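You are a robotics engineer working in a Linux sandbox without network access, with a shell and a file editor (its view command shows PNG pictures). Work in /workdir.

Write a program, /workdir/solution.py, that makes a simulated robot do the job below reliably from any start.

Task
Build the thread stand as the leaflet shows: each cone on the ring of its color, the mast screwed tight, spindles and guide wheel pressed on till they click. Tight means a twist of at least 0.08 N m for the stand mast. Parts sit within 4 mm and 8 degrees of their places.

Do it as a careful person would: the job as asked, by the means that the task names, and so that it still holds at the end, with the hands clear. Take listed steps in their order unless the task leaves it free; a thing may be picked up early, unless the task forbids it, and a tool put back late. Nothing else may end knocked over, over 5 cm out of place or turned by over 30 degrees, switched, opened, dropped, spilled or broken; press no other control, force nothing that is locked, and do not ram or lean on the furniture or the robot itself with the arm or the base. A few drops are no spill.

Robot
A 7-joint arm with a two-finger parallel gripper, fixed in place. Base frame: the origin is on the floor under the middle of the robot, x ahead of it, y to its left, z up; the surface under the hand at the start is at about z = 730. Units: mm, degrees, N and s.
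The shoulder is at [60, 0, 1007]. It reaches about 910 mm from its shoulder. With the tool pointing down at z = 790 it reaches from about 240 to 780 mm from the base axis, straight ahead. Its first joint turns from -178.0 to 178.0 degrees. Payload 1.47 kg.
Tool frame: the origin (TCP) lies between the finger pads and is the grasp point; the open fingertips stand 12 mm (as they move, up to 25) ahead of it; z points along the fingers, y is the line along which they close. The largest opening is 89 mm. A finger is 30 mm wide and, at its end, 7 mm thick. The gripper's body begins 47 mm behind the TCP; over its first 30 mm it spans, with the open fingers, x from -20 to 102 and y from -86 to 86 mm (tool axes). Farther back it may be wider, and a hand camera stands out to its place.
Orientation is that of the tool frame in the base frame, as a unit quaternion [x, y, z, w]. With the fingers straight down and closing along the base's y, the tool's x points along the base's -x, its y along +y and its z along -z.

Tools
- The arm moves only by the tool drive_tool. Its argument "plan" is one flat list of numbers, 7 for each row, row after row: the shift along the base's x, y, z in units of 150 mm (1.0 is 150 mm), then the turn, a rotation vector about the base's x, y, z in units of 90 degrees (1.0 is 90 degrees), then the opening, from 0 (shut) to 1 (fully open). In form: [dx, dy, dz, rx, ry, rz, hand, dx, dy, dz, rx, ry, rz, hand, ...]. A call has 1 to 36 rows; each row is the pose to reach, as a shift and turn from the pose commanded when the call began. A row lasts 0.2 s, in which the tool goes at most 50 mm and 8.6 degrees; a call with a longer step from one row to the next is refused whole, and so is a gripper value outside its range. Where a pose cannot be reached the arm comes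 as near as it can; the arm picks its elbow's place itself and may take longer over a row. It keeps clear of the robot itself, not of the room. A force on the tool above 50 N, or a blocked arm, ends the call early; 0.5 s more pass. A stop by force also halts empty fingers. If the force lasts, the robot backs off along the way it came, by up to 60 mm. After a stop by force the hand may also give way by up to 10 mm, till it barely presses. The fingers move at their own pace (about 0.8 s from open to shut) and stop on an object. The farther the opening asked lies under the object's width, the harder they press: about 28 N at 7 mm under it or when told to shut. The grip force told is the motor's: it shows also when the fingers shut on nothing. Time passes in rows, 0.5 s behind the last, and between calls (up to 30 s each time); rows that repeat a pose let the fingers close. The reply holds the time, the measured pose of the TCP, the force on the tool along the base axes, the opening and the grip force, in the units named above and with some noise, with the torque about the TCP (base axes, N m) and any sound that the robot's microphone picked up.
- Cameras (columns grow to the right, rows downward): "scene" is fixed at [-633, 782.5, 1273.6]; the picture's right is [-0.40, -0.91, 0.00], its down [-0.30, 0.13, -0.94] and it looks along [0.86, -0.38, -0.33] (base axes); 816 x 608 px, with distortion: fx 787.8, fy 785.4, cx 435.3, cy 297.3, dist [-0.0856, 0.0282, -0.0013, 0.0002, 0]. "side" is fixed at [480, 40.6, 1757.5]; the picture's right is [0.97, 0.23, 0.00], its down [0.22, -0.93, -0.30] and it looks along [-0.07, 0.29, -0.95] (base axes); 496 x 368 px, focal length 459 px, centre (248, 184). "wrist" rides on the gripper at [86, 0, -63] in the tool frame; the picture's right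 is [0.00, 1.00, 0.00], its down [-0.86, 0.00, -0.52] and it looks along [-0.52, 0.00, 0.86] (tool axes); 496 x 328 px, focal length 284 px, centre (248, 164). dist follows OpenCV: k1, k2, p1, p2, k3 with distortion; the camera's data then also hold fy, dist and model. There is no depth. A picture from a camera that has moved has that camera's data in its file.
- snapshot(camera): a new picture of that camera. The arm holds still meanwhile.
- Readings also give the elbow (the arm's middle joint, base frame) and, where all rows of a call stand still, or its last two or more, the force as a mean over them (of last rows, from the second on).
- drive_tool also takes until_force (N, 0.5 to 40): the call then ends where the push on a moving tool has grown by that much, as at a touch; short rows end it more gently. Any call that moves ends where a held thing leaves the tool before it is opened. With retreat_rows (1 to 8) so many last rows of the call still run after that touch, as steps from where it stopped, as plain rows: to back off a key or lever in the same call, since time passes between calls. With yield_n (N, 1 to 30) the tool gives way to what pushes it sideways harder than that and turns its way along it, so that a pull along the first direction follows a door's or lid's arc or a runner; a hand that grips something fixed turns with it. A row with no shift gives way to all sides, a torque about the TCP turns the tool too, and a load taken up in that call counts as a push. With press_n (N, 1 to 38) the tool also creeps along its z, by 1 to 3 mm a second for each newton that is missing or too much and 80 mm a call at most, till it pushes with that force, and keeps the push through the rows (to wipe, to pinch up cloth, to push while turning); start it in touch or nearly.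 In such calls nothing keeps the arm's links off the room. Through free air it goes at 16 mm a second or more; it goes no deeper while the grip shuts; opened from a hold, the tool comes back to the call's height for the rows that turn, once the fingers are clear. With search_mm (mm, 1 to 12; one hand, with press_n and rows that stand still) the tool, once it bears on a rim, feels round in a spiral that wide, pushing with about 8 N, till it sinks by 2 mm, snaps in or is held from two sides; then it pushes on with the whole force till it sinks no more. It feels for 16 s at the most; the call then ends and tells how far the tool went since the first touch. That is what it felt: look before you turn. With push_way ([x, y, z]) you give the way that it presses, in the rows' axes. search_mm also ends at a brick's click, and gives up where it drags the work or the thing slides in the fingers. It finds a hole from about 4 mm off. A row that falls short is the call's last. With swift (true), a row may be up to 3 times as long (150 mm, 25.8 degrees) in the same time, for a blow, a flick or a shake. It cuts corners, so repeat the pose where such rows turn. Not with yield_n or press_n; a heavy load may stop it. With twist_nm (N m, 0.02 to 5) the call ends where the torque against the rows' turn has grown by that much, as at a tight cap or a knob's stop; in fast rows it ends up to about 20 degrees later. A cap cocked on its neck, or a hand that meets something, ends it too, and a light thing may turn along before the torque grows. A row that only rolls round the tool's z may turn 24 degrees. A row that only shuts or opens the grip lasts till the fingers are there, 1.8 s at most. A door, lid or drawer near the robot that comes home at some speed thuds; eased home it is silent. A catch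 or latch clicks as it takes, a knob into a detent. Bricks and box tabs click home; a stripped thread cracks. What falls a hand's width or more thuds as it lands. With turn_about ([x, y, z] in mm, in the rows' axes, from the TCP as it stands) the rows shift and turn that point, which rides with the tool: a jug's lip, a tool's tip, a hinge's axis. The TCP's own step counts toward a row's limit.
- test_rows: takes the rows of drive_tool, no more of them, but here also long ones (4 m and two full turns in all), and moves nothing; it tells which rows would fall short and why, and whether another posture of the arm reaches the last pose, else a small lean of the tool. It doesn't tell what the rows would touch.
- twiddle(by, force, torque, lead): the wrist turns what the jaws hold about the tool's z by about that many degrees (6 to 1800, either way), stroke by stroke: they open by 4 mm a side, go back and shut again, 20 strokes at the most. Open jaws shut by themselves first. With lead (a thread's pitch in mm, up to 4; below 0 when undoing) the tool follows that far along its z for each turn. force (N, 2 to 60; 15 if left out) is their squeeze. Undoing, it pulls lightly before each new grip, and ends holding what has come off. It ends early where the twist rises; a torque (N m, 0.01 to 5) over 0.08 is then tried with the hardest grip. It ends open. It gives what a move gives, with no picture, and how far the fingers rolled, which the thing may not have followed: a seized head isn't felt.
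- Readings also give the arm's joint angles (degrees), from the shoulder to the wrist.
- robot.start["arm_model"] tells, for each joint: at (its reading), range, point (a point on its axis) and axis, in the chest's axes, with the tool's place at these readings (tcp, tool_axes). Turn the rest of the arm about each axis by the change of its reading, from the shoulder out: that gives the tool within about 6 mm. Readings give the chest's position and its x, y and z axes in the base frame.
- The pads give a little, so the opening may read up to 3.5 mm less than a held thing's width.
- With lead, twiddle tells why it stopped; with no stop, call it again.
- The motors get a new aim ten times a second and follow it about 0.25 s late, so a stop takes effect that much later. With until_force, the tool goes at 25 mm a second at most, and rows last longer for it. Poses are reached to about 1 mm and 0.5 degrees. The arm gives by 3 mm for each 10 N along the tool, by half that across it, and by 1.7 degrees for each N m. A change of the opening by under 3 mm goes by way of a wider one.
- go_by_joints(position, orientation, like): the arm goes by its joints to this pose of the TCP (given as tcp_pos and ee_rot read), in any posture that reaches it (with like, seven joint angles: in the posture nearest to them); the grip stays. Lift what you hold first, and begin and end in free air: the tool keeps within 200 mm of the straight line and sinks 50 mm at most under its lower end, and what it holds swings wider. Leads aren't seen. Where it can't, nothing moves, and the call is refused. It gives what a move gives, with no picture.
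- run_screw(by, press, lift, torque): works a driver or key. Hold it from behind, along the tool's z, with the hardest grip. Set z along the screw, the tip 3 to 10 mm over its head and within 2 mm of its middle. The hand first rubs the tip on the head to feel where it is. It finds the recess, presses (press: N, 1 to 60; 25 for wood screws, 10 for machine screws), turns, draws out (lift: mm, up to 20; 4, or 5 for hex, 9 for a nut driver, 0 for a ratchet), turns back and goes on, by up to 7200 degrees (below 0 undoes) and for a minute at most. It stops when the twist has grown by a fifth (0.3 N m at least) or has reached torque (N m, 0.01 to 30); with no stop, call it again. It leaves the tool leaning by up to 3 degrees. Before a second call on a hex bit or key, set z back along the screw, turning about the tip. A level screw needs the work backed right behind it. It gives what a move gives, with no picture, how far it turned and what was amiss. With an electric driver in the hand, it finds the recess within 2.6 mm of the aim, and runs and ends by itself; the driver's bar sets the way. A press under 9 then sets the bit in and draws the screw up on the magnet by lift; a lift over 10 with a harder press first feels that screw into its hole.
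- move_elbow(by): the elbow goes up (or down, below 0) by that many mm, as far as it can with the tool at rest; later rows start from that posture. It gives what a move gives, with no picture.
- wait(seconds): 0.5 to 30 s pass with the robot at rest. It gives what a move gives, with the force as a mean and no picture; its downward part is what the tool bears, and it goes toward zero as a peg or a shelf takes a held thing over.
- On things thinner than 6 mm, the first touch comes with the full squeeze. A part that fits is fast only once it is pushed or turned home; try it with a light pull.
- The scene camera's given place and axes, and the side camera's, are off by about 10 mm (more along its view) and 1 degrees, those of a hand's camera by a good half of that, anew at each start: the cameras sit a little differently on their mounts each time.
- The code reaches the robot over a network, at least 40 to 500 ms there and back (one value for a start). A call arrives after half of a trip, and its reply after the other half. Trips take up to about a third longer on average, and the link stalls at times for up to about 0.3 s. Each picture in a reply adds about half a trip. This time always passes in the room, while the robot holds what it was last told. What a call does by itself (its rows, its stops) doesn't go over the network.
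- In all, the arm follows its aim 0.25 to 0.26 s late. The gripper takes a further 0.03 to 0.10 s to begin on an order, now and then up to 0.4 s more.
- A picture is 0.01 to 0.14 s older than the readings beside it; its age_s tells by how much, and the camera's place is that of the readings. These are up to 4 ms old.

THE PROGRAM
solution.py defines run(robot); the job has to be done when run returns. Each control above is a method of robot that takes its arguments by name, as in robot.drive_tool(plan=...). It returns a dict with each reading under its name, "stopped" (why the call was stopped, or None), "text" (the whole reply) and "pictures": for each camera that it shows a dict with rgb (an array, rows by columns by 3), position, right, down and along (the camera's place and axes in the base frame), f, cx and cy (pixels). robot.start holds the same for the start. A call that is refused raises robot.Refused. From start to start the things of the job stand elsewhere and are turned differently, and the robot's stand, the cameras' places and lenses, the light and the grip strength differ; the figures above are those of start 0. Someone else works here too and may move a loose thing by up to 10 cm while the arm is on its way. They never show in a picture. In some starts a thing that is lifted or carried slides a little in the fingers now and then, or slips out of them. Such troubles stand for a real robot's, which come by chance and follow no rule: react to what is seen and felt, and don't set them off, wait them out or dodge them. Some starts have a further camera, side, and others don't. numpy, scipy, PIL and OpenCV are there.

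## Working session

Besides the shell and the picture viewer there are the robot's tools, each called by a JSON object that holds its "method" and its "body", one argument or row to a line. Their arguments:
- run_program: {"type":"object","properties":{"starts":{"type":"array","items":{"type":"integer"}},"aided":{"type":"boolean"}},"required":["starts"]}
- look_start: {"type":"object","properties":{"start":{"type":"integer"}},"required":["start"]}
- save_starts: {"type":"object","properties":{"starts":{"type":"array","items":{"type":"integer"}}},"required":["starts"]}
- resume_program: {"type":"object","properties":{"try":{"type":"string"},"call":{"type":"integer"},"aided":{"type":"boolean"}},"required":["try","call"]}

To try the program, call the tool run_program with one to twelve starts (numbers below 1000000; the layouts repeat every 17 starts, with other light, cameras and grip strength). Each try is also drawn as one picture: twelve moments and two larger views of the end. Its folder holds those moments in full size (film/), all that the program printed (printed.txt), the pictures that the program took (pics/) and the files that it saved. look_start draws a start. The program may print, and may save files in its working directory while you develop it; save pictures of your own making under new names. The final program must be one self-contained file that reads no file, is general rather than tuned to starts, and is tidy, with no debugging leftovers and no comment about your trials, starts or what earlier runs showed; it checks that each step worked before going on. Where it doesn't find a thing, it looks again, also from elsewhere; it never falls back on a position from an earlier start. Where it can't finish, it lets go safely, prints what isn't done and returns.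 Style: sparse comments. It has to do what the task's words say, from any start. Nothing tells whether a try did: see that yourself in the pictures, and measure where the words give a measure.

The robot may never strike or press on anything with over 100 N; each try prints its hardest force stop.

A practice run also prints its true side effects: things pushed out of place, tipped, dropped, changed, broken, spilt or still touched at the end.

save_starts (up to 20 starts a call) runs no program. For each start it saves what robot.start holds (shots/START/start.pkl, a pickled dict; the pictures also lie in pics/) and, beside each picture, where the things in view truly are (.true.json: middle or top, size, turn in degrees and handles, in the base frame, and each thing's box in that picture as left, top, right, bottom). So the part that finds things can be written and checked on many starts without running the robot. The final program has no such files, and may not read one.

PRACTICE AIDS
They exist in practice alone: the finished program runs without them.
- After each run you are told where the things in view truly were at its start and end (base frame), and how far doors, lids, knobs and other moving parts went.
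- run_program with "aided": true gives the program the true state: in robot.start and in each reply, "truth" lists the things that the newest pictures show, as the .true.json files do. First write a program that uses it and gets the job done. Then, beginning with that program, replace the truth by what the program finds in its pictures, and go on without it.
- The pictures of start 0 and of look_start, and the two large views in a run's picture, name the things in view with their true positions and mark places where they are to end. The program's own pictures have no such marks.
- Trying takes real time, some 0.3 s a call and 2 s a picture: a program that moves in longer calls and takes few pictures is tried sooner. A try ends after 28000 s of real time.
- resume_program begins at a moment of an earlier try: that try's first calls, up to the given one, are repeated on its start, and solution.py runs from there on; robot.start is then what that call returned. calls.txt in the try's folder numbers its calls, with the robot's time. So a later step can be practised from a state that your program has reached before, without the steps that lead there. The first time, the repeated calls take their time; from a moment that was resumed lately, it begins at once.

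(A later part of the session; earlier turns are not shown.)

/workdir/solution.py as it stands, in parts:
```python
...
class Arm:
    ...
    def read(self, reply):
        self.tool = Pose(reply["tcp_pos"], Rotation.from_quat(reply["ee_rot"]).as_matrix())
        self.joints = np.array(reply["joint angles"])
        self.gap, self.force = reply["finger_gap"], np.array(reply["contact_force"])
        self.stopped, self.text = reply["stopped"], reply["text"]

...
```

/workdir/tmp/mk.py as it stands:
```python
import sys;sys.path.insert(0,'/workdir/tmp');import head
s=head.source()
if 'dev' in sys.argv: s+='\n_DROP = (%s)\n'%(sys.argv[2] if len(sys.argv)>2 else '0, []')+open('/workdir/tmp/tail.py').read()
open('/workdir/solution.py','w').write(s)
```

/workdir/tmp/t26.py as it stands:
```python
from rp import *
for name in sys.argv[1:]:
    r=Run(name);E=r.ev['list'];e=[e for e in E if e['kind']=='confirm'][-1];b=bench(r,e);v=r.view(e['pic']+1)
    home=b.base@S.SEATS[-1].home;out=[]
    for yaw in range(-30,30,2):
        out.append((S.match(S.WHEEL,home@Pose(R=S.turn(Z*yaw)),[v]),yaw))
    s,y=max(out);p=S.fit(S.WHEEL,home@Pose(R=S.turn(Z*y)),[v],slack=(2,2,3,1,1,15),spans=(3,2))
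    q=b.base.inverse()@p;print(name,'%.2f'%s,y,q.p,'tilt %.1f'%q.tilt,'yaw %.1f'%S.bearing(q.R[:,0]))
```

```bash
cd /workdir; sed -n 1,290p src/f_job.py
```

```text
SEARCH_ORDER = (*CONES.values(), HOLDER, PAD, MAST, SPINDLE, WHEEL, RETAINER)
SURVEY = ((-90, -130), (-290, -130), (-290, 60), (-290, 230), (-90, 150), (100, 150), (310, 130), (310, -130), (100, -130))
# Where to try when a part bears on its post's end: across the fingers, and along their line.
NUDGES = ((0, 0), (0, 0), (1.5, 0), (-1.5, 0), (0, 1.5), (0, -1.5), (3, 0), (-3, 0), (1.8, 1.8), (-1.8, -1.8),
          (1.8, -1.8), (-1.8, 1.8), (4.5, 0), (-4.5, 0), (6, 0), (-6, 0), (7.5, 0), (-7.5, 0))
# Each push's force, and how far the part must have sunk for the next push to follow.
CLICK_PUSHES, SLIDE_PUSHES = ((8, 2), (12, 7), (16, 7), (22, 7)), ((5, 1), (8, 1.5), (9, 1.5), (10, 3), (10, 5), (10, 7))
SHOWN, TIGHT = 0.3, 0.15


class Setback(Exception):
    """A step went wrong and has to be begun afresh."""


class Slip(Setback):
    """The part has left the fingers."""


class Unfinished(Exception):
    """The job can't go on."""


def between_fingers(shape, held):
    """The held pose with the part's axis midway between the fingers, where they put it."""
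    axis = held.axis * [1, 0, 1]
    return Pose(held.p * [1, 0, 1], frame(axis, held.R[:, 0] if shape is WHEEL else np.cross(Y, axis)))


def bore_shows(pose, view):
    """Whether the dark gap between a cone and its spindle shows where a retainer would hide it."""
    ring = pose.p + 6.8 * heading(bearing(view.camera.p - pose.p) + np.arange(-70, 71, 10))
    return sample(view.paint("dark"), view.project(ring)[None]).mean() > 0.65


class Worker:
    """Moves the hand about the bench, and keeps what is known of the bench up to date."""

    def __init__(self, robot):
        self.robot, self.arm = robot, Arm(robot)
        hand = Pose(self.arm.tool.p, self.arm.chain.tool.R)
        self.mount = self.stated_mount = hand.inverse() @ camera_pose(robot.start["pictures"]["wrist"])
        self.bench = self.planner = None
        self.white, self.carried = 1.0, []
        self.watching = self.base_moved = False
        self.leeway = 1.3

    def travel(self, goal):
        """Takes the hand to the goal. A goal that the arm can't get to is barred from further plans."""
        arm, reason = self.arm, "the arm can't get there"
        for attempt in range(2):
            if attempt or (abs(arm.joints[2]) > 45 and norm((goal.p - arm.aim.p)[:2]) > 120):
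                self.unwind()
            clear, poses = self.planner.route(goal, self.carried)
            if clear > 3 and arm.can_follow(poses):
                start, arrived = arm.aim, arm.follow(poses)
                self.check_grip()
                if arrived:
                    return
                if arm.stopped:
                    arm.retrace([start] + poses)
                    reason = "the arm met something on its way"
                    break
        self.planner.bar(goal, 28)
        raise Setback(reason)

    def unwind(self):
        """Brings the elbow upright again, high over the base, where that hardly swings the tool."""
        arm = self.arm
        joints = np.array([bearing(self.bench.base.p - arm.chain.shoulder), 10, 0, 70, 0, 100, 0])
        self.rise_to(self.bench.board.p[2] + MAST.height + 70)
        clear, poses = self.planner.route(arm.chain.forward(joints[None])[0][0], self.carried)
        if clear > 3 and arm.can_follow(poses):
            arm.follow(poses)
        with contextlib.suppress(self.robot.Refused):
            arm.assume(joints)
        self.check_grip()

    def rise(self, by, step=30.0):
        self.arm.move(self.arm.aim.shifted(Z * by), step)
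        self.check_grip()

    def rise_to(self, height):
        balls = self.planner.moving_balls(self.carried)
        lowest = (self.arm.aim.at(balls[:, :3])[:, 2] - balls[:, 3]).min()
        if lowest < height:
            self.rise(height - lowest)

    def check_grip(self):
        for thing in self.carried:
            thing.pose = self.arm.tool @ thing.held
            if self.arm.gap < 0.6 * thing.width:
                self.carried, thing.lost, thing.views = [], True, []
                self.arm.set_opening(opening_for(thing.width))
                raise Slip(f"the {thing.shape.name} slipped out of the fingers")

    def picture(self):
        picture = self.robot.snapshot(camera="wrist")["pictures"]["wrist"]
        hand = Pose(self.arm.tool.p, camera_pose(picture).R @ self.stated_mount.R.T)
        view = View(picture, hand @ self.mount, self.white, hand, self.arm.gap)
        if self.watching:
            self.watch(view)
        return view

    def look(self, point, distance, yaw=None):
        if not self.carried:
            self.arm.opening = 0
        cost, pose = self.planner.viewpoint(point, distance, self.mount, self.carried, yaw)
        if not np.isfinite(cost):
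            raise Setback("the camera can't get to see there")
        self.travel(pose)
        return self.picture()

    def watch(self, view):
        """Notes where a picture shows that the base or a loose thing is no longer where it was."""
        bench = self.bench
        for thing in bench.loose():
            others = bench.others(thing)
            if (thing not in self.carried and not thing.stayed and not thing.perched
                    and in_sight(thing.shape, thing.pose, view, others, 400) > 0.75):
                thing.lost = scan(thing.shape, thing.pose, grid(3, 1.5), [view], others).max() < 0.2
        if in_sight(BASE, bench.base, view, bench.others(), 330) > 0.3:
            base = fit(BASE, bench.base, [view], bench.others(), slack=(1, 1, 0.01, 0.01, 0.01, 0.7))
            in_place = same_pose(base, bench.base, self.leeway, self.leeway)
            self.base_moved |= not in_place or match(BASE, base, [view], bench.others()) < SHOWN / self.leeway

    def set_bench(self, base, ceiling):
        self.bench = Bench(base)
        self.planner = Planner(self.arm, self.bench)
        self.planner.ceiling = ceiling

    def find_base(self):
        """Looks where the first pictures suggest, then all round, till the rings show."""
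        height, ahead = TABLE_HEIGHT + BOARD_HEIGHT + BASE_HEIGHT, np.array([400, 100])
        guesses = [find_rings(View(picture, camera_pose(picture)), height, ahead, 600)
                   for picture in self.robot.start["pictures"].values()]
        guesses = [pose for score, pose in sorted(guesses, key=lambda pair: -pair[0]) if score > 0.15]
        guesses += [Pose(heading(way) * 550 + Z * height, turn(Z * way)) for way in (0, 35, 70, -35, -70)]
        for guess in guesses:
            self.set_bench(guess, ceiling=265)
            with contextlib.suppress(Setback):
                view = self.look(guess.p, 420)
                score, base = find_rings(view, height, guess.p, 330)
                if score > 0.55:
                    white = np.median(sample(view.rgb, view.project(base.at(circle(0, 70, 3, 60)[0]))[None])[0], axis=0)
                    self.white = white / white.mean()
                    return self.set_bench(base, ceiling=MAST.height + 10)
        raise Unfinished("the base wasn't found")

    def calibrate(self, views):
        """Finds the hand camera's true mount, and with it the base, from views of the rings."""
        self.mount, base, miss = calibrate(views, self.mount, self.bench.base, self.bench.others())
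        if miss > 0.6:
            raise Setback("the views of the base don't agree")
        self.bench.move_base(base)

    def get_bearings(self):
        bench = self.bench
        rings = [self.look(bench.base.p, 310, yaw) for yaw in (0, 120, -120)]
        found = [find_rings(view, bench.base.p[2], bench.base.p, 150)[1] for view in rings]
        bench.base = Pose(np.mean([base.p for base in found], axis=0), found[0].R)
        self.calibrate(rings)
        self.set_bench(bench.base, self.planner.ceiling)
        views = rings + self.survey()
        self.calibrate(views)
        self.bench.locate_fixtures(views)
        if not self.identify(SEARCH_ORDER, views):
            views += self.survey(90)
            self.identify(SEARCH_ORDER, views, fallen=True)
        self.planner.ceiling = -99
        self.calibrate(views + [self.look(self.bench.base.p, 170, yaw) for yaw in (-90, 90)])
        self.watching = True

    def survey(self, yaw=None):
        views = []
        for place in SURVEY:
            with contextlib.suppress(Setback):
                views.append(self.look(self.bench.board.at([*place, 0]), 360, yaw))
        return views

    def identify(self, shapes, views, centre=None, fallen=False):
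        """Adds the missing things of those shapes that the views show; True if none is missing then."""
        bench = self.bench
        centre, reach = (bench.board.p, 520) if centre is None else (centre, 200)
        for shape in filter(bench.missing, shapes):
            found = bench.search(shape, views, centre, reach, fallen)[:bench.missing(shape)]
            bench.things += [thing for thing in found if thing.score > shape.sure]
            bench.locate_rack()
        return not any(map(bench.missing, shapes))

    def seek(self, shape, near):
        """Looks at a place from three sides for a missing part, however it may lie."""
        place, views = np.r_[near[:2], self.bench.board.p[2]], []
        for way, yaw in ((0, 60), (120, 0), (240, -60)) if self.bench.missing(shape) else ():
            with contextlib.suppress(Setback):
                views.append(self.look(place + heading(way) * 60, 330, yaw))
        if views and not self.identify([shape], views, place):
            self.identify([shape], views, place, fallen=True)

    def relocate_base(self):
        bench = self.bench
        views = [self.look(bench.base.p, 290, yaw) for yaw in (60, -60)]
        guesses = [bench.base] + [find_rings(view, bench.base.p[2], bench.base.p, 180)[1] for view in views]
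        found = []
        for guess in guesses:
            for spans in ((12, 6), (4, 2, 2)):
                bench.move_base(guess)
                guess = fit(BASE, guess, views, bench.others(), slack=(9, 9, 0.01, 0.01, 0.01, 9), spans=spans)
            found.append((match(BASE, guess, views, bench.others()), guess))
        score, base = max(found, key=lambda pair: pair[0])
        stayed = same_pose(base, guesses[0], 0.6, 0.6)
        self.leeway *= 1.4 if stayed else 1
        bench.move_base(base if score > SHOWN and not stayed else guesses[0])
        self.base_moved = score <= SHOWN
        if self.base_moved:
            raise Setback("the base doesn't show where it was")

    def catch_up(self, needed):
        """Looks for whatever has moved: near where it was, and then all over the table."""
        bench = self.bench
        if self.base_moved:
            self.relocate_base()
        for thing in [thing for thing in bench.things if thing.lost]:
            bench.things.remove(thing)
            self.seek(thing.shape, thing.middle)
            for other in bench.loose(thing.shape):
                other.stayed |= norm(other.middle - thing.middle) < 5
        for yaw in (None, 90, -90):
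            views = self.survey(yaw) if any(map(bench.missing, SEARCH_ORDER)) else []
            for shape in filter(bench.missing, SEARCH_ORDER):
                for thing in bench.search(shape, views, bench.board.p, 520, fallen=True)[:bench.missing(shape) + 1]:
                    self.seek(shape, thing.middle)
            if bench.loose(needed):
                return
        raise Unfinished(f"the {needed.name} wasn't found")

    def inspect(self, thing):
        """Fits a thing afresh to a picture from close by."""
        bench, shape, view = self.bench, thing.shape, self.picture()
        alone, joint = (bench.examine(shape, thing.middle, views, bench.others(thing), [thing.pose])
                        for views in ([view], [view] + thing.views))
        thing.lost = match(shape, joint.pose, [view], bench.others(thing)) < max(SHOWN, alone.score - 0.15)
        if thing.lost:
            raise Setback(f"the {shape.name} isn't where it was")
        thing.pose = alone.pose if max(alone.pose.tilt, joint.pose.tilt) < 1 else joint.pose
        thing.views = joint.views

    def measure(self, thing):
        """Finds how the part lies in the fingers now; it is likelier to have slid down than up or aside."""
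        view, shape = self.picture(), thing.shape
        hand, grip = view.hand, Z * (fingertip(view.gap) - 7)
        shifts = np.vstack([grid(13.5, 1.5)[:, [0, 2, 1]] + Y * side for side in (-1.2, 0, 1.2)]) @ hand.R.T
        doubts = np.linalg.norm(shifts[:, :2], axis=1) / 60 + abs(shifts[:, 2]) / np.where(shifts[:, 2] > 0, 60, 200)
        trials, pitch_free = [], pitch_shows(shape, thing.held)
        for pitch in np.arange(-40, 41, 2 if shape.size > 60 else 5) if pitch_free else [0]:
            pose = hand @ thing.held.turned(Y * pitch, grip)
            scores = scan(shape, pose, shifts, [view]) - doubts
            best = scores.argmax()
            trials.append((scores[best] - abs(pitch) / 500, pose.shifted(shifts[best]), 0.04 + doubts[best] / 2))
        guesses = [(hand @ thing.held, 0), max(trials, key=lambda trial: trial[0])[1:]]
        if shape in (HOLDER, RETAINER):
            guesses.append((reversed_end_for_end(shape, hand @ thing.held), 0.1))
        slack = (0.5, 1.5, 0.6, 0.4, 4 if pitch_free else 0.01, 15)
        poses = [fit(shape, pose, [view], slack=slack, axes=hand.R, about=hand.at(grip)) for pose, _ in guesses]
        scores = [match(shape, pose, [view]) - doubt for pose, (_, doubt) in zip(poses, guesses)]
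        if max(scores) > 0.2:
            held = hand.inverse() @ poses[np.argmax(scores)]
            thing.held = Pose(held.p, between_fingers(shape, held).R)


class Builder(Worker):
    """Fetches the parts and seats them."""

    def __init__(self, robot):
        super().__init__(robot)
        self.done = self.raked = 0

    def build(self):
        self.find_base()
        self.persist(self.get_bearings, 3)
        for seat in SEATS:
            self.planner.barred, self.planner.used_spots, self.raked = [], [], 0
            self.persist(functools.partial(self.install, seat), 18)
            self.done += 1

    def persist(self, step, attempts):
        """Repeats a step till it doesn't give False."""
        reason = "the part kept coming to rest short of its place"
        for _ in range(attempts):
```

```bash
cd /workdir; sed -n 291,600p src/f_job.py
```

```text
            try:
                if step() is not False:
                    return
            except (Setback, self.robot.Refused) as trouble:
                reason = str(trouble)
                print(f"Trying again: {reason}.")
                with contextlib.suppress(Setback, self.robot.Refused):
                    if self.arm.aim.p[2] < self.bench.base.p[2] + 300:
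                        self.rise(60, step=15)
        raise Unfinished(reason)

    def install(self, seat):
        """One go at a part: True if it is home then. The go may also just stand it up or clear its way."""
        thing = self.carried[0] if self.carried else self.fetch(seat)
        try:
            if thing.perched:
                self.drive_home(thing)
            elif thing.shape is not seat.shape or not self.deliver(thing, seat):
                self.set_down(thing)
        except Slip as slip:
            print(f"Trying again: {slip}.")
            self.rise(70)
        near = norm((thing.pose.p - self.bench.base.at(seat.home.p))[:2]) < 30
        return bool(thing.shape is seat.shape and near and self.confirm(thing, seat))

    def grasp_for(self, thing, seat, without=(), fine=False):
        """A grasp to seat the thing from, else one to stand it up from, else one to lay it down better."""
        planner, wanted = self.planner, thing.shape is seat.shape
        purposes = [lambda hold: planner.seating(thing, hold.pose, hold.width, seat)[0],
                    lambda hold: planner.setting_down(thing, hold.pose, hold.width, True)[0],
                    lambda hold: planner.setting_down(thing, hold.pose, hold.width, False)[0]]
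        return planner.grasp(thing, purposes[:2 + fine] if wanted else purposes[1:], without, fine)

    def choose(self, seat):
        """The part to fetch and its grasp. What has fallen on the base comes first, and so does what is in the way."""
        bench = self.bench
        fallen = [thing for thing in bench.loose() if bench.on_base(thing) and not thing.perched]
        things = sorted(fallen or [thing for thing in bench.loose() if thing.perched] or bench.loose(seat.shape),
                        key=lambda thing: (thing.pose.tilt // 10, -self.elbow_room(thing)))
        for fine in (False, True):
            for thing in things:
                if grasp := self.grasp_for(thing, seat, fine=fine):
                    return thing, grasp
            for thing in things:
                near = [other for other in bench.loose() if other.shape not in (SPINDLE, seat.shape)
                        and other.distance(thing.middle) < 200]
                if near and self.grasp_for(thing, seat, near, fine):
                    for other in sorted(near, key=lambda other: other.distance(thing.middle)):
                        if grasp := self.grasp_for(other, seat, fine=fine):
                            return other, grasp
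        if not things[0].perched:
            if rakings := list(itertools.islice(self.planner.rakings(things[0]), 3 * self.raked + 1)):
                self.rake(*rakings[3 * self.raked % len(rakings)])
        for thing in things:
            thing.lost = not thing.perched
        raise Setback(f"the fingers can't get round the {things[0].shape.name}")

    def rake(self, tool, shift, pressing):
        """Draws a thing along with the shut fingertips."""
        arm = self.arm
        arm.opening, self.raked = 0, self.raked + 1
        self.travel(tool.shifted(Z * 40))
        arm.lower(tool.shifted(Z * 2 * pressing))
        if pressing:
            arm.press(5, rows=8)
            arm.follow(straight(arm.aim, arm.aim.shifted(shift), 1.5), press_n=5, push_way=[0, 0, -1])
            arm.resume()
        else:
            arm.move(arm.aim.shifted(shift), step=4, until_force=7)
        self.rise(40, step=10)

    def elbow_room(self, thing):
        return min(other.distance(thing.middle) for other in self.bench.others(thing))

    def fetch(self, seat):
        self.catch_up(seat.shape)
        thing, grasp = self.choose(seat)
        if not thing.perched:
            self.arm.opening = grasp.opening
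            cost, hover = self.planner.hover(grasp)
            if np.isfinite(cost):
                self.travel(hover)
            else:
                self.look(thing.middle, 200)
            self.inspect(thing)
            if self.base_moved or any(other.lost for other in self.bench.things):
                raise Setback("something nearby has moved")
            if not (grasp := self.grasp_for(thing, seat) or self.grasp_for(thing, seat, fine=True)):
                raise Setback(f"the {thing.shape.name} can't be gripped as it lies")
        self.pick(thing, grasp)
        return thing

    def pick(self, thing, grasp):
        """Grips and lifts a thing. A perched one is tried with a light pull, and stays perched if it holds."""
        arm = self.arm
        arm.opening = grasp.opening
        tips = grasp.tool.at(hand_balls(round(grasp.opening))[:, :3])[:, 2].min()
        self.travel(grasp.tool.shifted(Z * max(25, thing.points[:, 2].max() - tips + 14)))
        reached = arm.lower(grasp.tool) or arm.tool.p[2] < grasp.tool.p[2] + 2
        if reached:
            arm.align(grasp.tool, Z * fingertip(grasp.width), 1.0, 0.8)
            arm.set_opening(0)
        if not reached or abs(arm.gap - grasp.width) > 3.5:
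            arm.set_opening(grasp.opening)
            self.planner.bar(grasp.tool, 9)
            thing.lost = True
            raise Setback(f"the fingers didn't get hold of the {thing.shape.name}")
        thing.held = between_fingers(thing.shape, arm.tool.inverse() @ thing.pose)
        thing.width, thing.views, thing.stayed, self.carried = arm.gap, [], False, [thing]
        if not thing.perched or arm.move(arm.aim.shifted(Z * 7), step=1, until_force=5):
            thing.perched = thing.fastened = False
            self.rise(30, step=8)

    def release(self, rise):
        (thing,), self.carried = self.carried, []
        thing.pose = self.arm.tool @ thing.held
        self.arm.set_opening(opening_for(thing.width, 14))
        self.rise(rise)

    def set_down(self, thing):
        for highest, upright in itertools.product((9, 30), (True, False)):
            cost, tool = self.planner.setting_down(thing, thing.held, thing.width, upright, highest)
            if np.isfinite(cost):
                break
        else:
            raise Unfinished(f"there is no place to set the {thing.shape.name} down")
        place, held = tool @ thing.held, thing.held
        self.travel(tool.shifted(Z * 35))
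        self.measure(thing)
        if not same_pose(held, thing.held, 5, 8):
            raise Setback(f"the {thing.shape.name} has shifted in the fingers")
        if thing.shape.size > 40:
            tool = place @ thing.held.inverse()
        self.arm.move(tool.shifted(Z * 20))
        self.arm.lower(tool.shifted(Z * 2))
        self.arm.press(2, rows=6)
        self.check_grip()
        self.release(70)
        self.planner.used_spots.append(thing.middle)

    def deliver(self, thing, seat):
        """Carries the part to its seat and leaves it there; False if it can't be seated from this hold."""
        for _ in range(4):
            cost, spin, drop = self.planner.seating(thing, thing.held, thing.width, seat)
            if not np.isfinite(cost):
                return False
            home, held = seat.home @ Pose(R=turn(Z * spin)), thing.held
            self.travel(self.tool_over(thing, home, seat.entry + 22))
            self.measure(thing)
            if self.base_moved:
                self.relocate_base()
            elif same_pose(held, thing.held, 5, 5):
                break
        self.enter(thing, seat, home)
        if thing.shape is MAST:
            self.screw(thing)
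        elif not thing.fastened:
            self.arm.lower(self.arm.aim.shifted(Z * (max(drop, 2) - self.height_over(thing, home))))
            if thing.shape in CONES.values():
                self.arm.align(self.tool_over(thing, home, max(drop, 2)), thing.held.p, 0.8)
            if drop == 0:
                self.arm.press(5, rows=5)
        self.check_grip()
        self.release(max(50, seat.entry + 15 - drop))
        return True

    def tool_over(self, thing, home, height):
        return (self.bench.base @ home).shifted(Z * height) @ thing.held.inverse()

    def height_over(self, thing, home):
        return (self.arm.tool @ thing.held).p[2] - self.bench.base.at(home.p)[2]

    def enter(self, thing, seat, home):
        """Gets the part onto its post or into its hole, trying round about if it bears on the rim."""
        arm = self.arm
        for across, along in NUDGES:
            line = arm.aim.R[:, 1]
            goal = self.tool_over(thing, home, seat.entry + 4).shifted(line * along + unit(np.cross(line, Z)) * across)
            if arm.move(goal, step=6, until_force=4):
                arm.align(goal, thing.held.p, seat.tolerance)
            entered = self.push(thing, seat, home)
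            self.check_grip()
            if entered:
                return
            sunk = seat.entry - self.height_over(thing, home)
            if sunk < -1.5:
                thing.held = thing.held.shifted(thing.held.axis * sunk)
            self.rise(max(sunk, 0) + 22, step=5)
            self.measure(thing)
            if self.base_moved:
                break
        raise Setback(f"the {thing.shape.name} didn't go onto its place")

    def push(self, thing, seat, home):
        """Presses on as long as the part seems to be going in; True once it slides freely, or has clicked."""
        clicks = thing.shape in (SPINDLE, WHEEL)
        for step, (force, least) in enumerate(CLICK_PUSHES if clicks else SLIDE_PUSHES):
            self.check_grip()
            thing.fastened |= self.arm.press(force, rows=5 if step else 10, give_way=step > 0) and clicks
            sunk = seat.entry - self.height_over(thing, home)
            if thing.fastened and step if clicks else sunk > min(10, seat.entry - 8):
                return True
            if sunk < least:
                break
        return thing.fastened

    def screw(self, mast):
        """Screws the mast tight if it lies along the tool's axis; else it is left standing, to be gripped anew."""
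        arm = self.arm
        if angle(mast.held.axis, -Z) < 2.5 and abs(mast.held.at(Z * MAST.grips[0])[0]) < 2:
            for _ in range(4):
                arm.twiddle(1440, TIGHT)
                if arm.stopped:
                    break
            mast.fastened = "torque" in (arm.stopped or "")

    def drive_home(self, thing):
        """Goes on with a part that holds fast short of its place. A mast that is tight there is cocked, and is undone."""
        if thing.shape is not MAST:
            self.arm.press(16, rows=10)
            thing.fastened = True
        elif thing.fastened:
            self.arm.twiddle(-1800, 2 * TIGHT)
            thing.fastened = False
        else:
            self.screw(thing)
        self.release(50)

    def confirm(self, thing, seat):
        """Looks whether the part is home. If it is on its post short of that, it is perched, else lost."""
        bench, shape, views = self.bench, thing.shape, []
        yaws, lifts = (0 if thing.lost else None, 60, -60), np.outer(np.arange(-2, seat.entry + 4, 0.5), Z)
        thing.perched, thing.lost = True, False
        for yaw in yaws:
            thing.pose = home = bench.base @ seat.home
            views.append(self.picture() if yaw is None else self.look(home.at(shape.middle), 220, yaw))
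            if self.base_moved:
                self.relocate_base()
                views, home = views[-1:], bench.base @ seat.home
            scores = scan(shape, home, lifts, views, bench.others(thing)) - lifts[:, 2].clip(0, 8) / 200
            pose = home.shifted(lifts[scores.argmax()])
            if len(views) > 1:
                pose = fit(shape, pose, views, bench.others(thing), slack=(2, 2, 4, 1, 1, 15), spans=(3, 2))
            thing.pose, thing.lost = pose, match(shape, pose, views, bench.others(thing)) < SHOWN
            thing.lost |= shape is RETAINER and bore_shows(pose, views[-1])
            if not thing.lost and pose.p[2] < home.p[2] + 3 and (thing.fastened or shape not in (SPINDLE, MAST, WHEEL)):
                thing.home, thing.perched = seat.home, False
                return True
        thing.lost &= not thing.fastened
        return False

    def withdraw(self):
        """Sets down what is still held, and takes the hand clear of everything."""
        if self.bench is None:
            return
        with contextlib.suppress(Setback, Unfinished, self.robot.Refused):
            for thing in self.carried:
                self.set_down(thing)
        with contextlib.suppress(Setback, self.robot.Refused):
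            if self.carried:
                self.arm.lower(self.arm.aim.shifted(Z * (TABLE_HEIGHT - self.carried[0].points[:, 2].min())))
                self.release(60)
            self.rise_to(self.bench.base.p[2] + 280)


def run(robot):
    builder = Builder(robot)
    try:
        builder.build()
    except Unfinished as reason:
        left = ", ".join(seat.shape.name for seat in SEATS[builder.done:])
        print(f"Not finished: {reason}. Still to be fitted: {left}.")
    builder.withdraw()
```

```bash
cd /workdir; export OMP_NUM_THREADS=1 OPENBLAS_NUM_THREADS=1; grep -h 'twidd' runs/026_start72/trace.txt runs/026_start78/trace.txt | sed 's/  */ /g' | cut -c1-420; python3 tmp/t26.py 026_start72 026_start78; cat runs/026_start72/printed.txt | tail -20
```

```text
 881.0 #447 twidd 0 {'by': 1300, 'force': 15, 'torque': 0.15, 'lead': np.float64(1.25)} twiddle<_screw<deliver<install [524.9, 49.6, 942.7] F [-0.4, -0.5, 0.0] gap 37.5 J3 0 J7 150 
 945.9 #463 twidd 0 {'by': 1440, 'force': 15, 'torque': 0.15, 'lead': np.float64(1.25)} twiddle<screw<_screw<drive_home [525.0, 50.0, 940.3] F [-0.7, -0.3, -0.1] gap 37.5 J3 2 J7 86 the twist at the wrist rose to the torque asked for 
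1023.5 #472 twidd 0 {'by': -1800, 'force': 15, 'torque': 0.3, 'lead': np.float64(-1.25)} twiddle<drive_home<install<persist [524.7, 50.0, 942.1] F [0.5, -0.4, 0.1] gap 37.8 J3 4 J7 -148 
1116.4 #487 twidd 0 {'by': 1440, 'force': 15, 'torque': 0.15, 'lead': np.float64(1.25)} twiddle<screw<_screw<drive_home [525.0, 50.2, 939.8] F [-0.9, 0.2, 0.2] gap 37.7 J3 14 J7 76 the twist at the wrist rose to the torque asked for 
 808.9 #452 twidd 0 {'by': 1300, 'force': 15, 'torque': 0.15, 'lead': np.float64(1.25)} twiddle<_screw<deliver<install [477.7, 406.7, 942.9] F [-0.3, -0.1, 0.6] gap 37.7 J3 -6 J7 157 
 884.2 #471 twidd 0 {'by': 1440, 'force': 15, 'torque': 0.15, 'lead': np.float64(1.25)} twiddle<screw<_screw<drive_home [477.4, 406.2, 941.1] F [-0.4, -0.3, -1.1] gap 37.5 J3 20 J7 -6 the twist at the wrist rose to the torque asked for 
 960.8 #480 twidd 0 {'by': -1800, 'force': 15, 'torque': 0.3, 'lead': np.float64(-1.25)} twiddle<drive_home<install<persist [477.2, 406.6, 943.8] F [0.1, -0.2, 0.3] gap 37.6 J3 47 J7 -170 
1063.6 #496 twidd 0 {'by': 1440, 'force': 15, 'torque': 0.15, 'lead': np.float64(1.25)} twiddle<screw<_screw<drive_home [477.8, 406.4, 940.3] F [0.3, 0.4, 0.0] gap 37.5 J3 109 J7 -1 the twist at the wrist rose to the torque asked for 
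026_start72 0.56 -2 [ -0.2  -0.  182. ] tilt 0.3 yaw -0.6
026_start78 0.56 4 [  0.7   0.3 182.6] tilt 0.6 yaw 0.6
Trying again: the retainer slipped out of the fingers.
```

```bash
cd /workdir; export OMP_NUM_THREADS=1 OPENBLAS_NUM_THREADS=1; cat tmp/tail.py | head -90; python3 tmp/mk.py dev "0.25, range(0,17)"; tail -5 solution.py; python3 -c "import ast;ast.parse(open('solution.py').read())"
```

```text
# ---- development tail
import pickle as _pk, traceback as _tb, time as _time
_log = open('trace.txt', 'w')
_clock = [0.0, 0, 0]
def _say(*a):
    _log.write('%6.1f #%d ' % (_clock[0], _clock[1]) + ' '.join(str(x) for x in a) + '\n'); _log.flush()
def _f(p):
    return '[%.1f %.1f %.1f] tilt %.1f@%d' % (*p.p, p.tilt, bearing(p.axis))
def _h(p):
    return '[%.1f %.1f %.1f] lean %.1f' % (*p.p, np.degrees(np.arctan2(p.axis[0], -p.axis[2])))
_B, _dropped, _rng, _chosen = [], set(), None, None
def _drops(start):
    global _rng, _chosen
    if _chosen is None:
        _rng = np.random.default_rng(int(start['pictures']['wrist']['rgb'].sum()))
        _chosen = {i for i in _DROP[1] if _rng.random() < _DROP[0]}
    return _chosen
class _Proxy:
    def __init__(s, r): s.r, s.start, s.Refused = r, r.start, r.Refused
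    def __getattr__(s, name):
        def call(**k):
            who = '<'.join([f.name for f in _tb.extract_stack() if f.name not in ('call', 'inner', '<listcomp>', '<genexpr>')][::-1][:4])
            if name == 'drive_tool' and who.startswith('follow<travel<deliver') and _B and _B[0].carried and _B[0].done not in _dropped:
                _dropped.add(_B[0].done)
                if _B[0].done in _drops(s.start):
                    rows = np.reshape(k['plan'], (-1, 7)); cut = int(_rng.integers(1, len(rows) + 1)); rows = rows[:cut].copy()
                    hand = rows[0, 6]; rows[max(cut - 2, 0):, 6] = min(1, (_B[0].carried[0].width + 30) / 89)
                    rows = np.vstack([rows, rows[-1:], rows[-1:]])[:36]
                    s.r.drive_tool(plan=rows.ravel().tolist()); _clock[1] += 1
                    out = dict(s.r.drive_tool(plan=[0] * 6 + [hand] + [0] * 6 + [hand])); out['stopped'] = 'the held thing left the tool'
                    _clock[1] += 1
                    _say('DROPPED', _B[0].carried[0].shape.name, 'row', cut, 'of', len(k['plan']) // 7, out['tcp_pos'], out['finger_gap'])
                    return out
            try: out = getattr(s.r, name)(**k)
            except s.Refused as e:
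                _say('  REFUSED', name, e); raise
            _clock[1] += 1; _clock[0] = out.get('clock', _clock[0]) or _clock[0]
            if name == 'snapshot': _clock[2] += 1; _say('  pic', _clock[2], who)
            elif name == 'test_rows':
                if 'would fall short' in out: _say('  TEST', out.get('text', '')[:400])
            else:
                heard = [l for l in out['text'].split('\n') if 'heard' in l or 'reach' in l]
                _say('  ', name[:5], len(k.get('plan', [])) // 7, {a: b for a, b in k.items() if a not in ('plan', 'push_way', 'position', 'orientation', 'like')} or '', who, out['tcp_pos'], 'F', out['contact_force'], 'gap', out['finger_gap'], 'J3 %d J7 %d' % (out['joint angles'][2], out['joint angles'][6]), out['stopped'] or '', heard or '')
            return out
        return call
def _hook(cls, name, after, before=None):
    old = getattr(cls, name)
    def inner(s, *a, **k):
        t = _time.process_time()
        if before: before(s, *a, **k)
        try: out = old(s, *a, **k)
        except (Setback, Unfinished) as e:
            _say('!!', name, type(e).__name__, e); raise
        after(s, out, *a, **k)
        return out
    setattr(cls, name, inner)
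def _things(s):
    _say('base', _f(s.bench.base), 'yaw %.1f' % bearing(s.bench.base.R[:, 0]), 'board', _f(s.bench.board), 'yaw %.1f' % bearing(s.bench.board.R[:, 0]), 'leaflet', _f(s.bench.leaflet))
    for t in s.bench.things: _say('   thing', t.shape.name, _f(t.pose), 'mid', t.middle.round(1), 'score %.2f' % t.score)
def _state(s, seat):
    _B[:] = [s]
    b = s.bench
    _say('==== install', s.done, seat.shape.name)
_hook(Worker, 'get_bearings', lambda s, o: _things(s))
_hook(Worker, 'calibrate', lambda s, o, v: _say('calibrated', (s.stated_mount.inverse() @ s.mount).p.round(1), turn_between(s.stated_mount.R, s.mount.R).round(2), 'base', _f(s.bench.base), 'yaw %.1f' % bearing(s.bench.base.R[:, 0])))
_hook(Worker, 'inspect', lambda s, o, t: _say('inspected', t.shape.name, _f(t.pose), 'mid', t.middle.round(1)))
_hook(Worker, 'measure', lambda s, o, t: _say('measured', _h(t.held)), lambda s, t: _say('held    ', _h(t.held)))
_hook(Worker, 'relocate_base', lambda s, o: _say('RELOCATED base', _f(s.bench.base), 'yaw %.1f' % bearing(s.bench.base.R[:, 0])))
_hook(Worker, 'catch_up', lambda s, o, n: None, lambda s, n: [_say('LOST', t.shape.name, _f(t.pose)) for t in s.bench.things if t.lost])
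_hook(Worker, 'identify', lambda s, o, sh, *a, **k: _say('identify', [x.name for x in sh], k, o, [(t.shape.name, _f(t.pose), round(t.score, 2)) for t in s.bench.things[-1:]]))
_hook(Builder, 'install', lambda s, o, seat: _say('installed', o), _state)
_hook(Builder, 'pick', lambda s, o, t, g: _say('picked', t.shape.name, 'cost %.1f width %.1f gap %.1f tool tilt %d' % (g.cost, g.width, t.width, angle(g.tool.axis, -Z)), _h(t.held)))
_hook(Builder, 'set_down', lambda s, o, t: _say('SET DOWN', t.shape.name, _f(t.pose)))
_hook(Builder, 'confirm', lambda s, o, t, seat: _say('confirm', o, 'lift %.1f' % (t.pose.p[2] - s.bench.base.at(seat.home.p)[2]), 'lost', t.lost))
_hook(Planner, 'seating', lambda s, o, *a: None)
_ev = {'list': []}
def _pp(p): return None if p is None else (p.p, p.R)
def _event(kind):
    def before(s, thing=None, *a, **k):
        b = s.bench
        _ev.update(stated=_pp(s.stated_mount), mount=_pp(s.mount), white=s.white)
        _ev['list'].append(dict(kind=kind, call=_clock[1], pic=_clock[2], base=_pp(b.base), board=_pp(b.board), rack=_pp(b.rack), leaflet=_pp(b.leaflet), done=s.done,
            joints=s.arm.joints, aim=_pp(s.arm.aim), index=b.things.index(thing) if thing in b.things else None,
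            things=[dict(name=t.shape.name, pose=_pp(t.pose), held=_pp(t.held), home=_pp(t.home), lost=t.lost, perched=t.perched, fastened=t.fastened, width=t.width, views=[v.n for v in t.views]) for t in b.things]))
        _pk.dump(_ev, open('events.pkl', 'wb'))
    return before
for _c, _n in ((Worker, 'inspect'), (Worker, 'measure'), (Worker, 'catch_up'), (Builder, 'confirm'), (Builder, 'choose'), (Builder, 'pick'), (Builder, 'set_down'), (Builder, 'withdraw')):
    _hook(_c, _n, lambda *a, **k: None, _event(_n))
    t = _time.process_time()
    try: _run(_Proxy(robot))
    except Exception:
        _say(_tb.format_exc()); print('EXCEPTION', _tb.format_exc()[-600:])
    _say('cpu', _time.process_time() - t)
```

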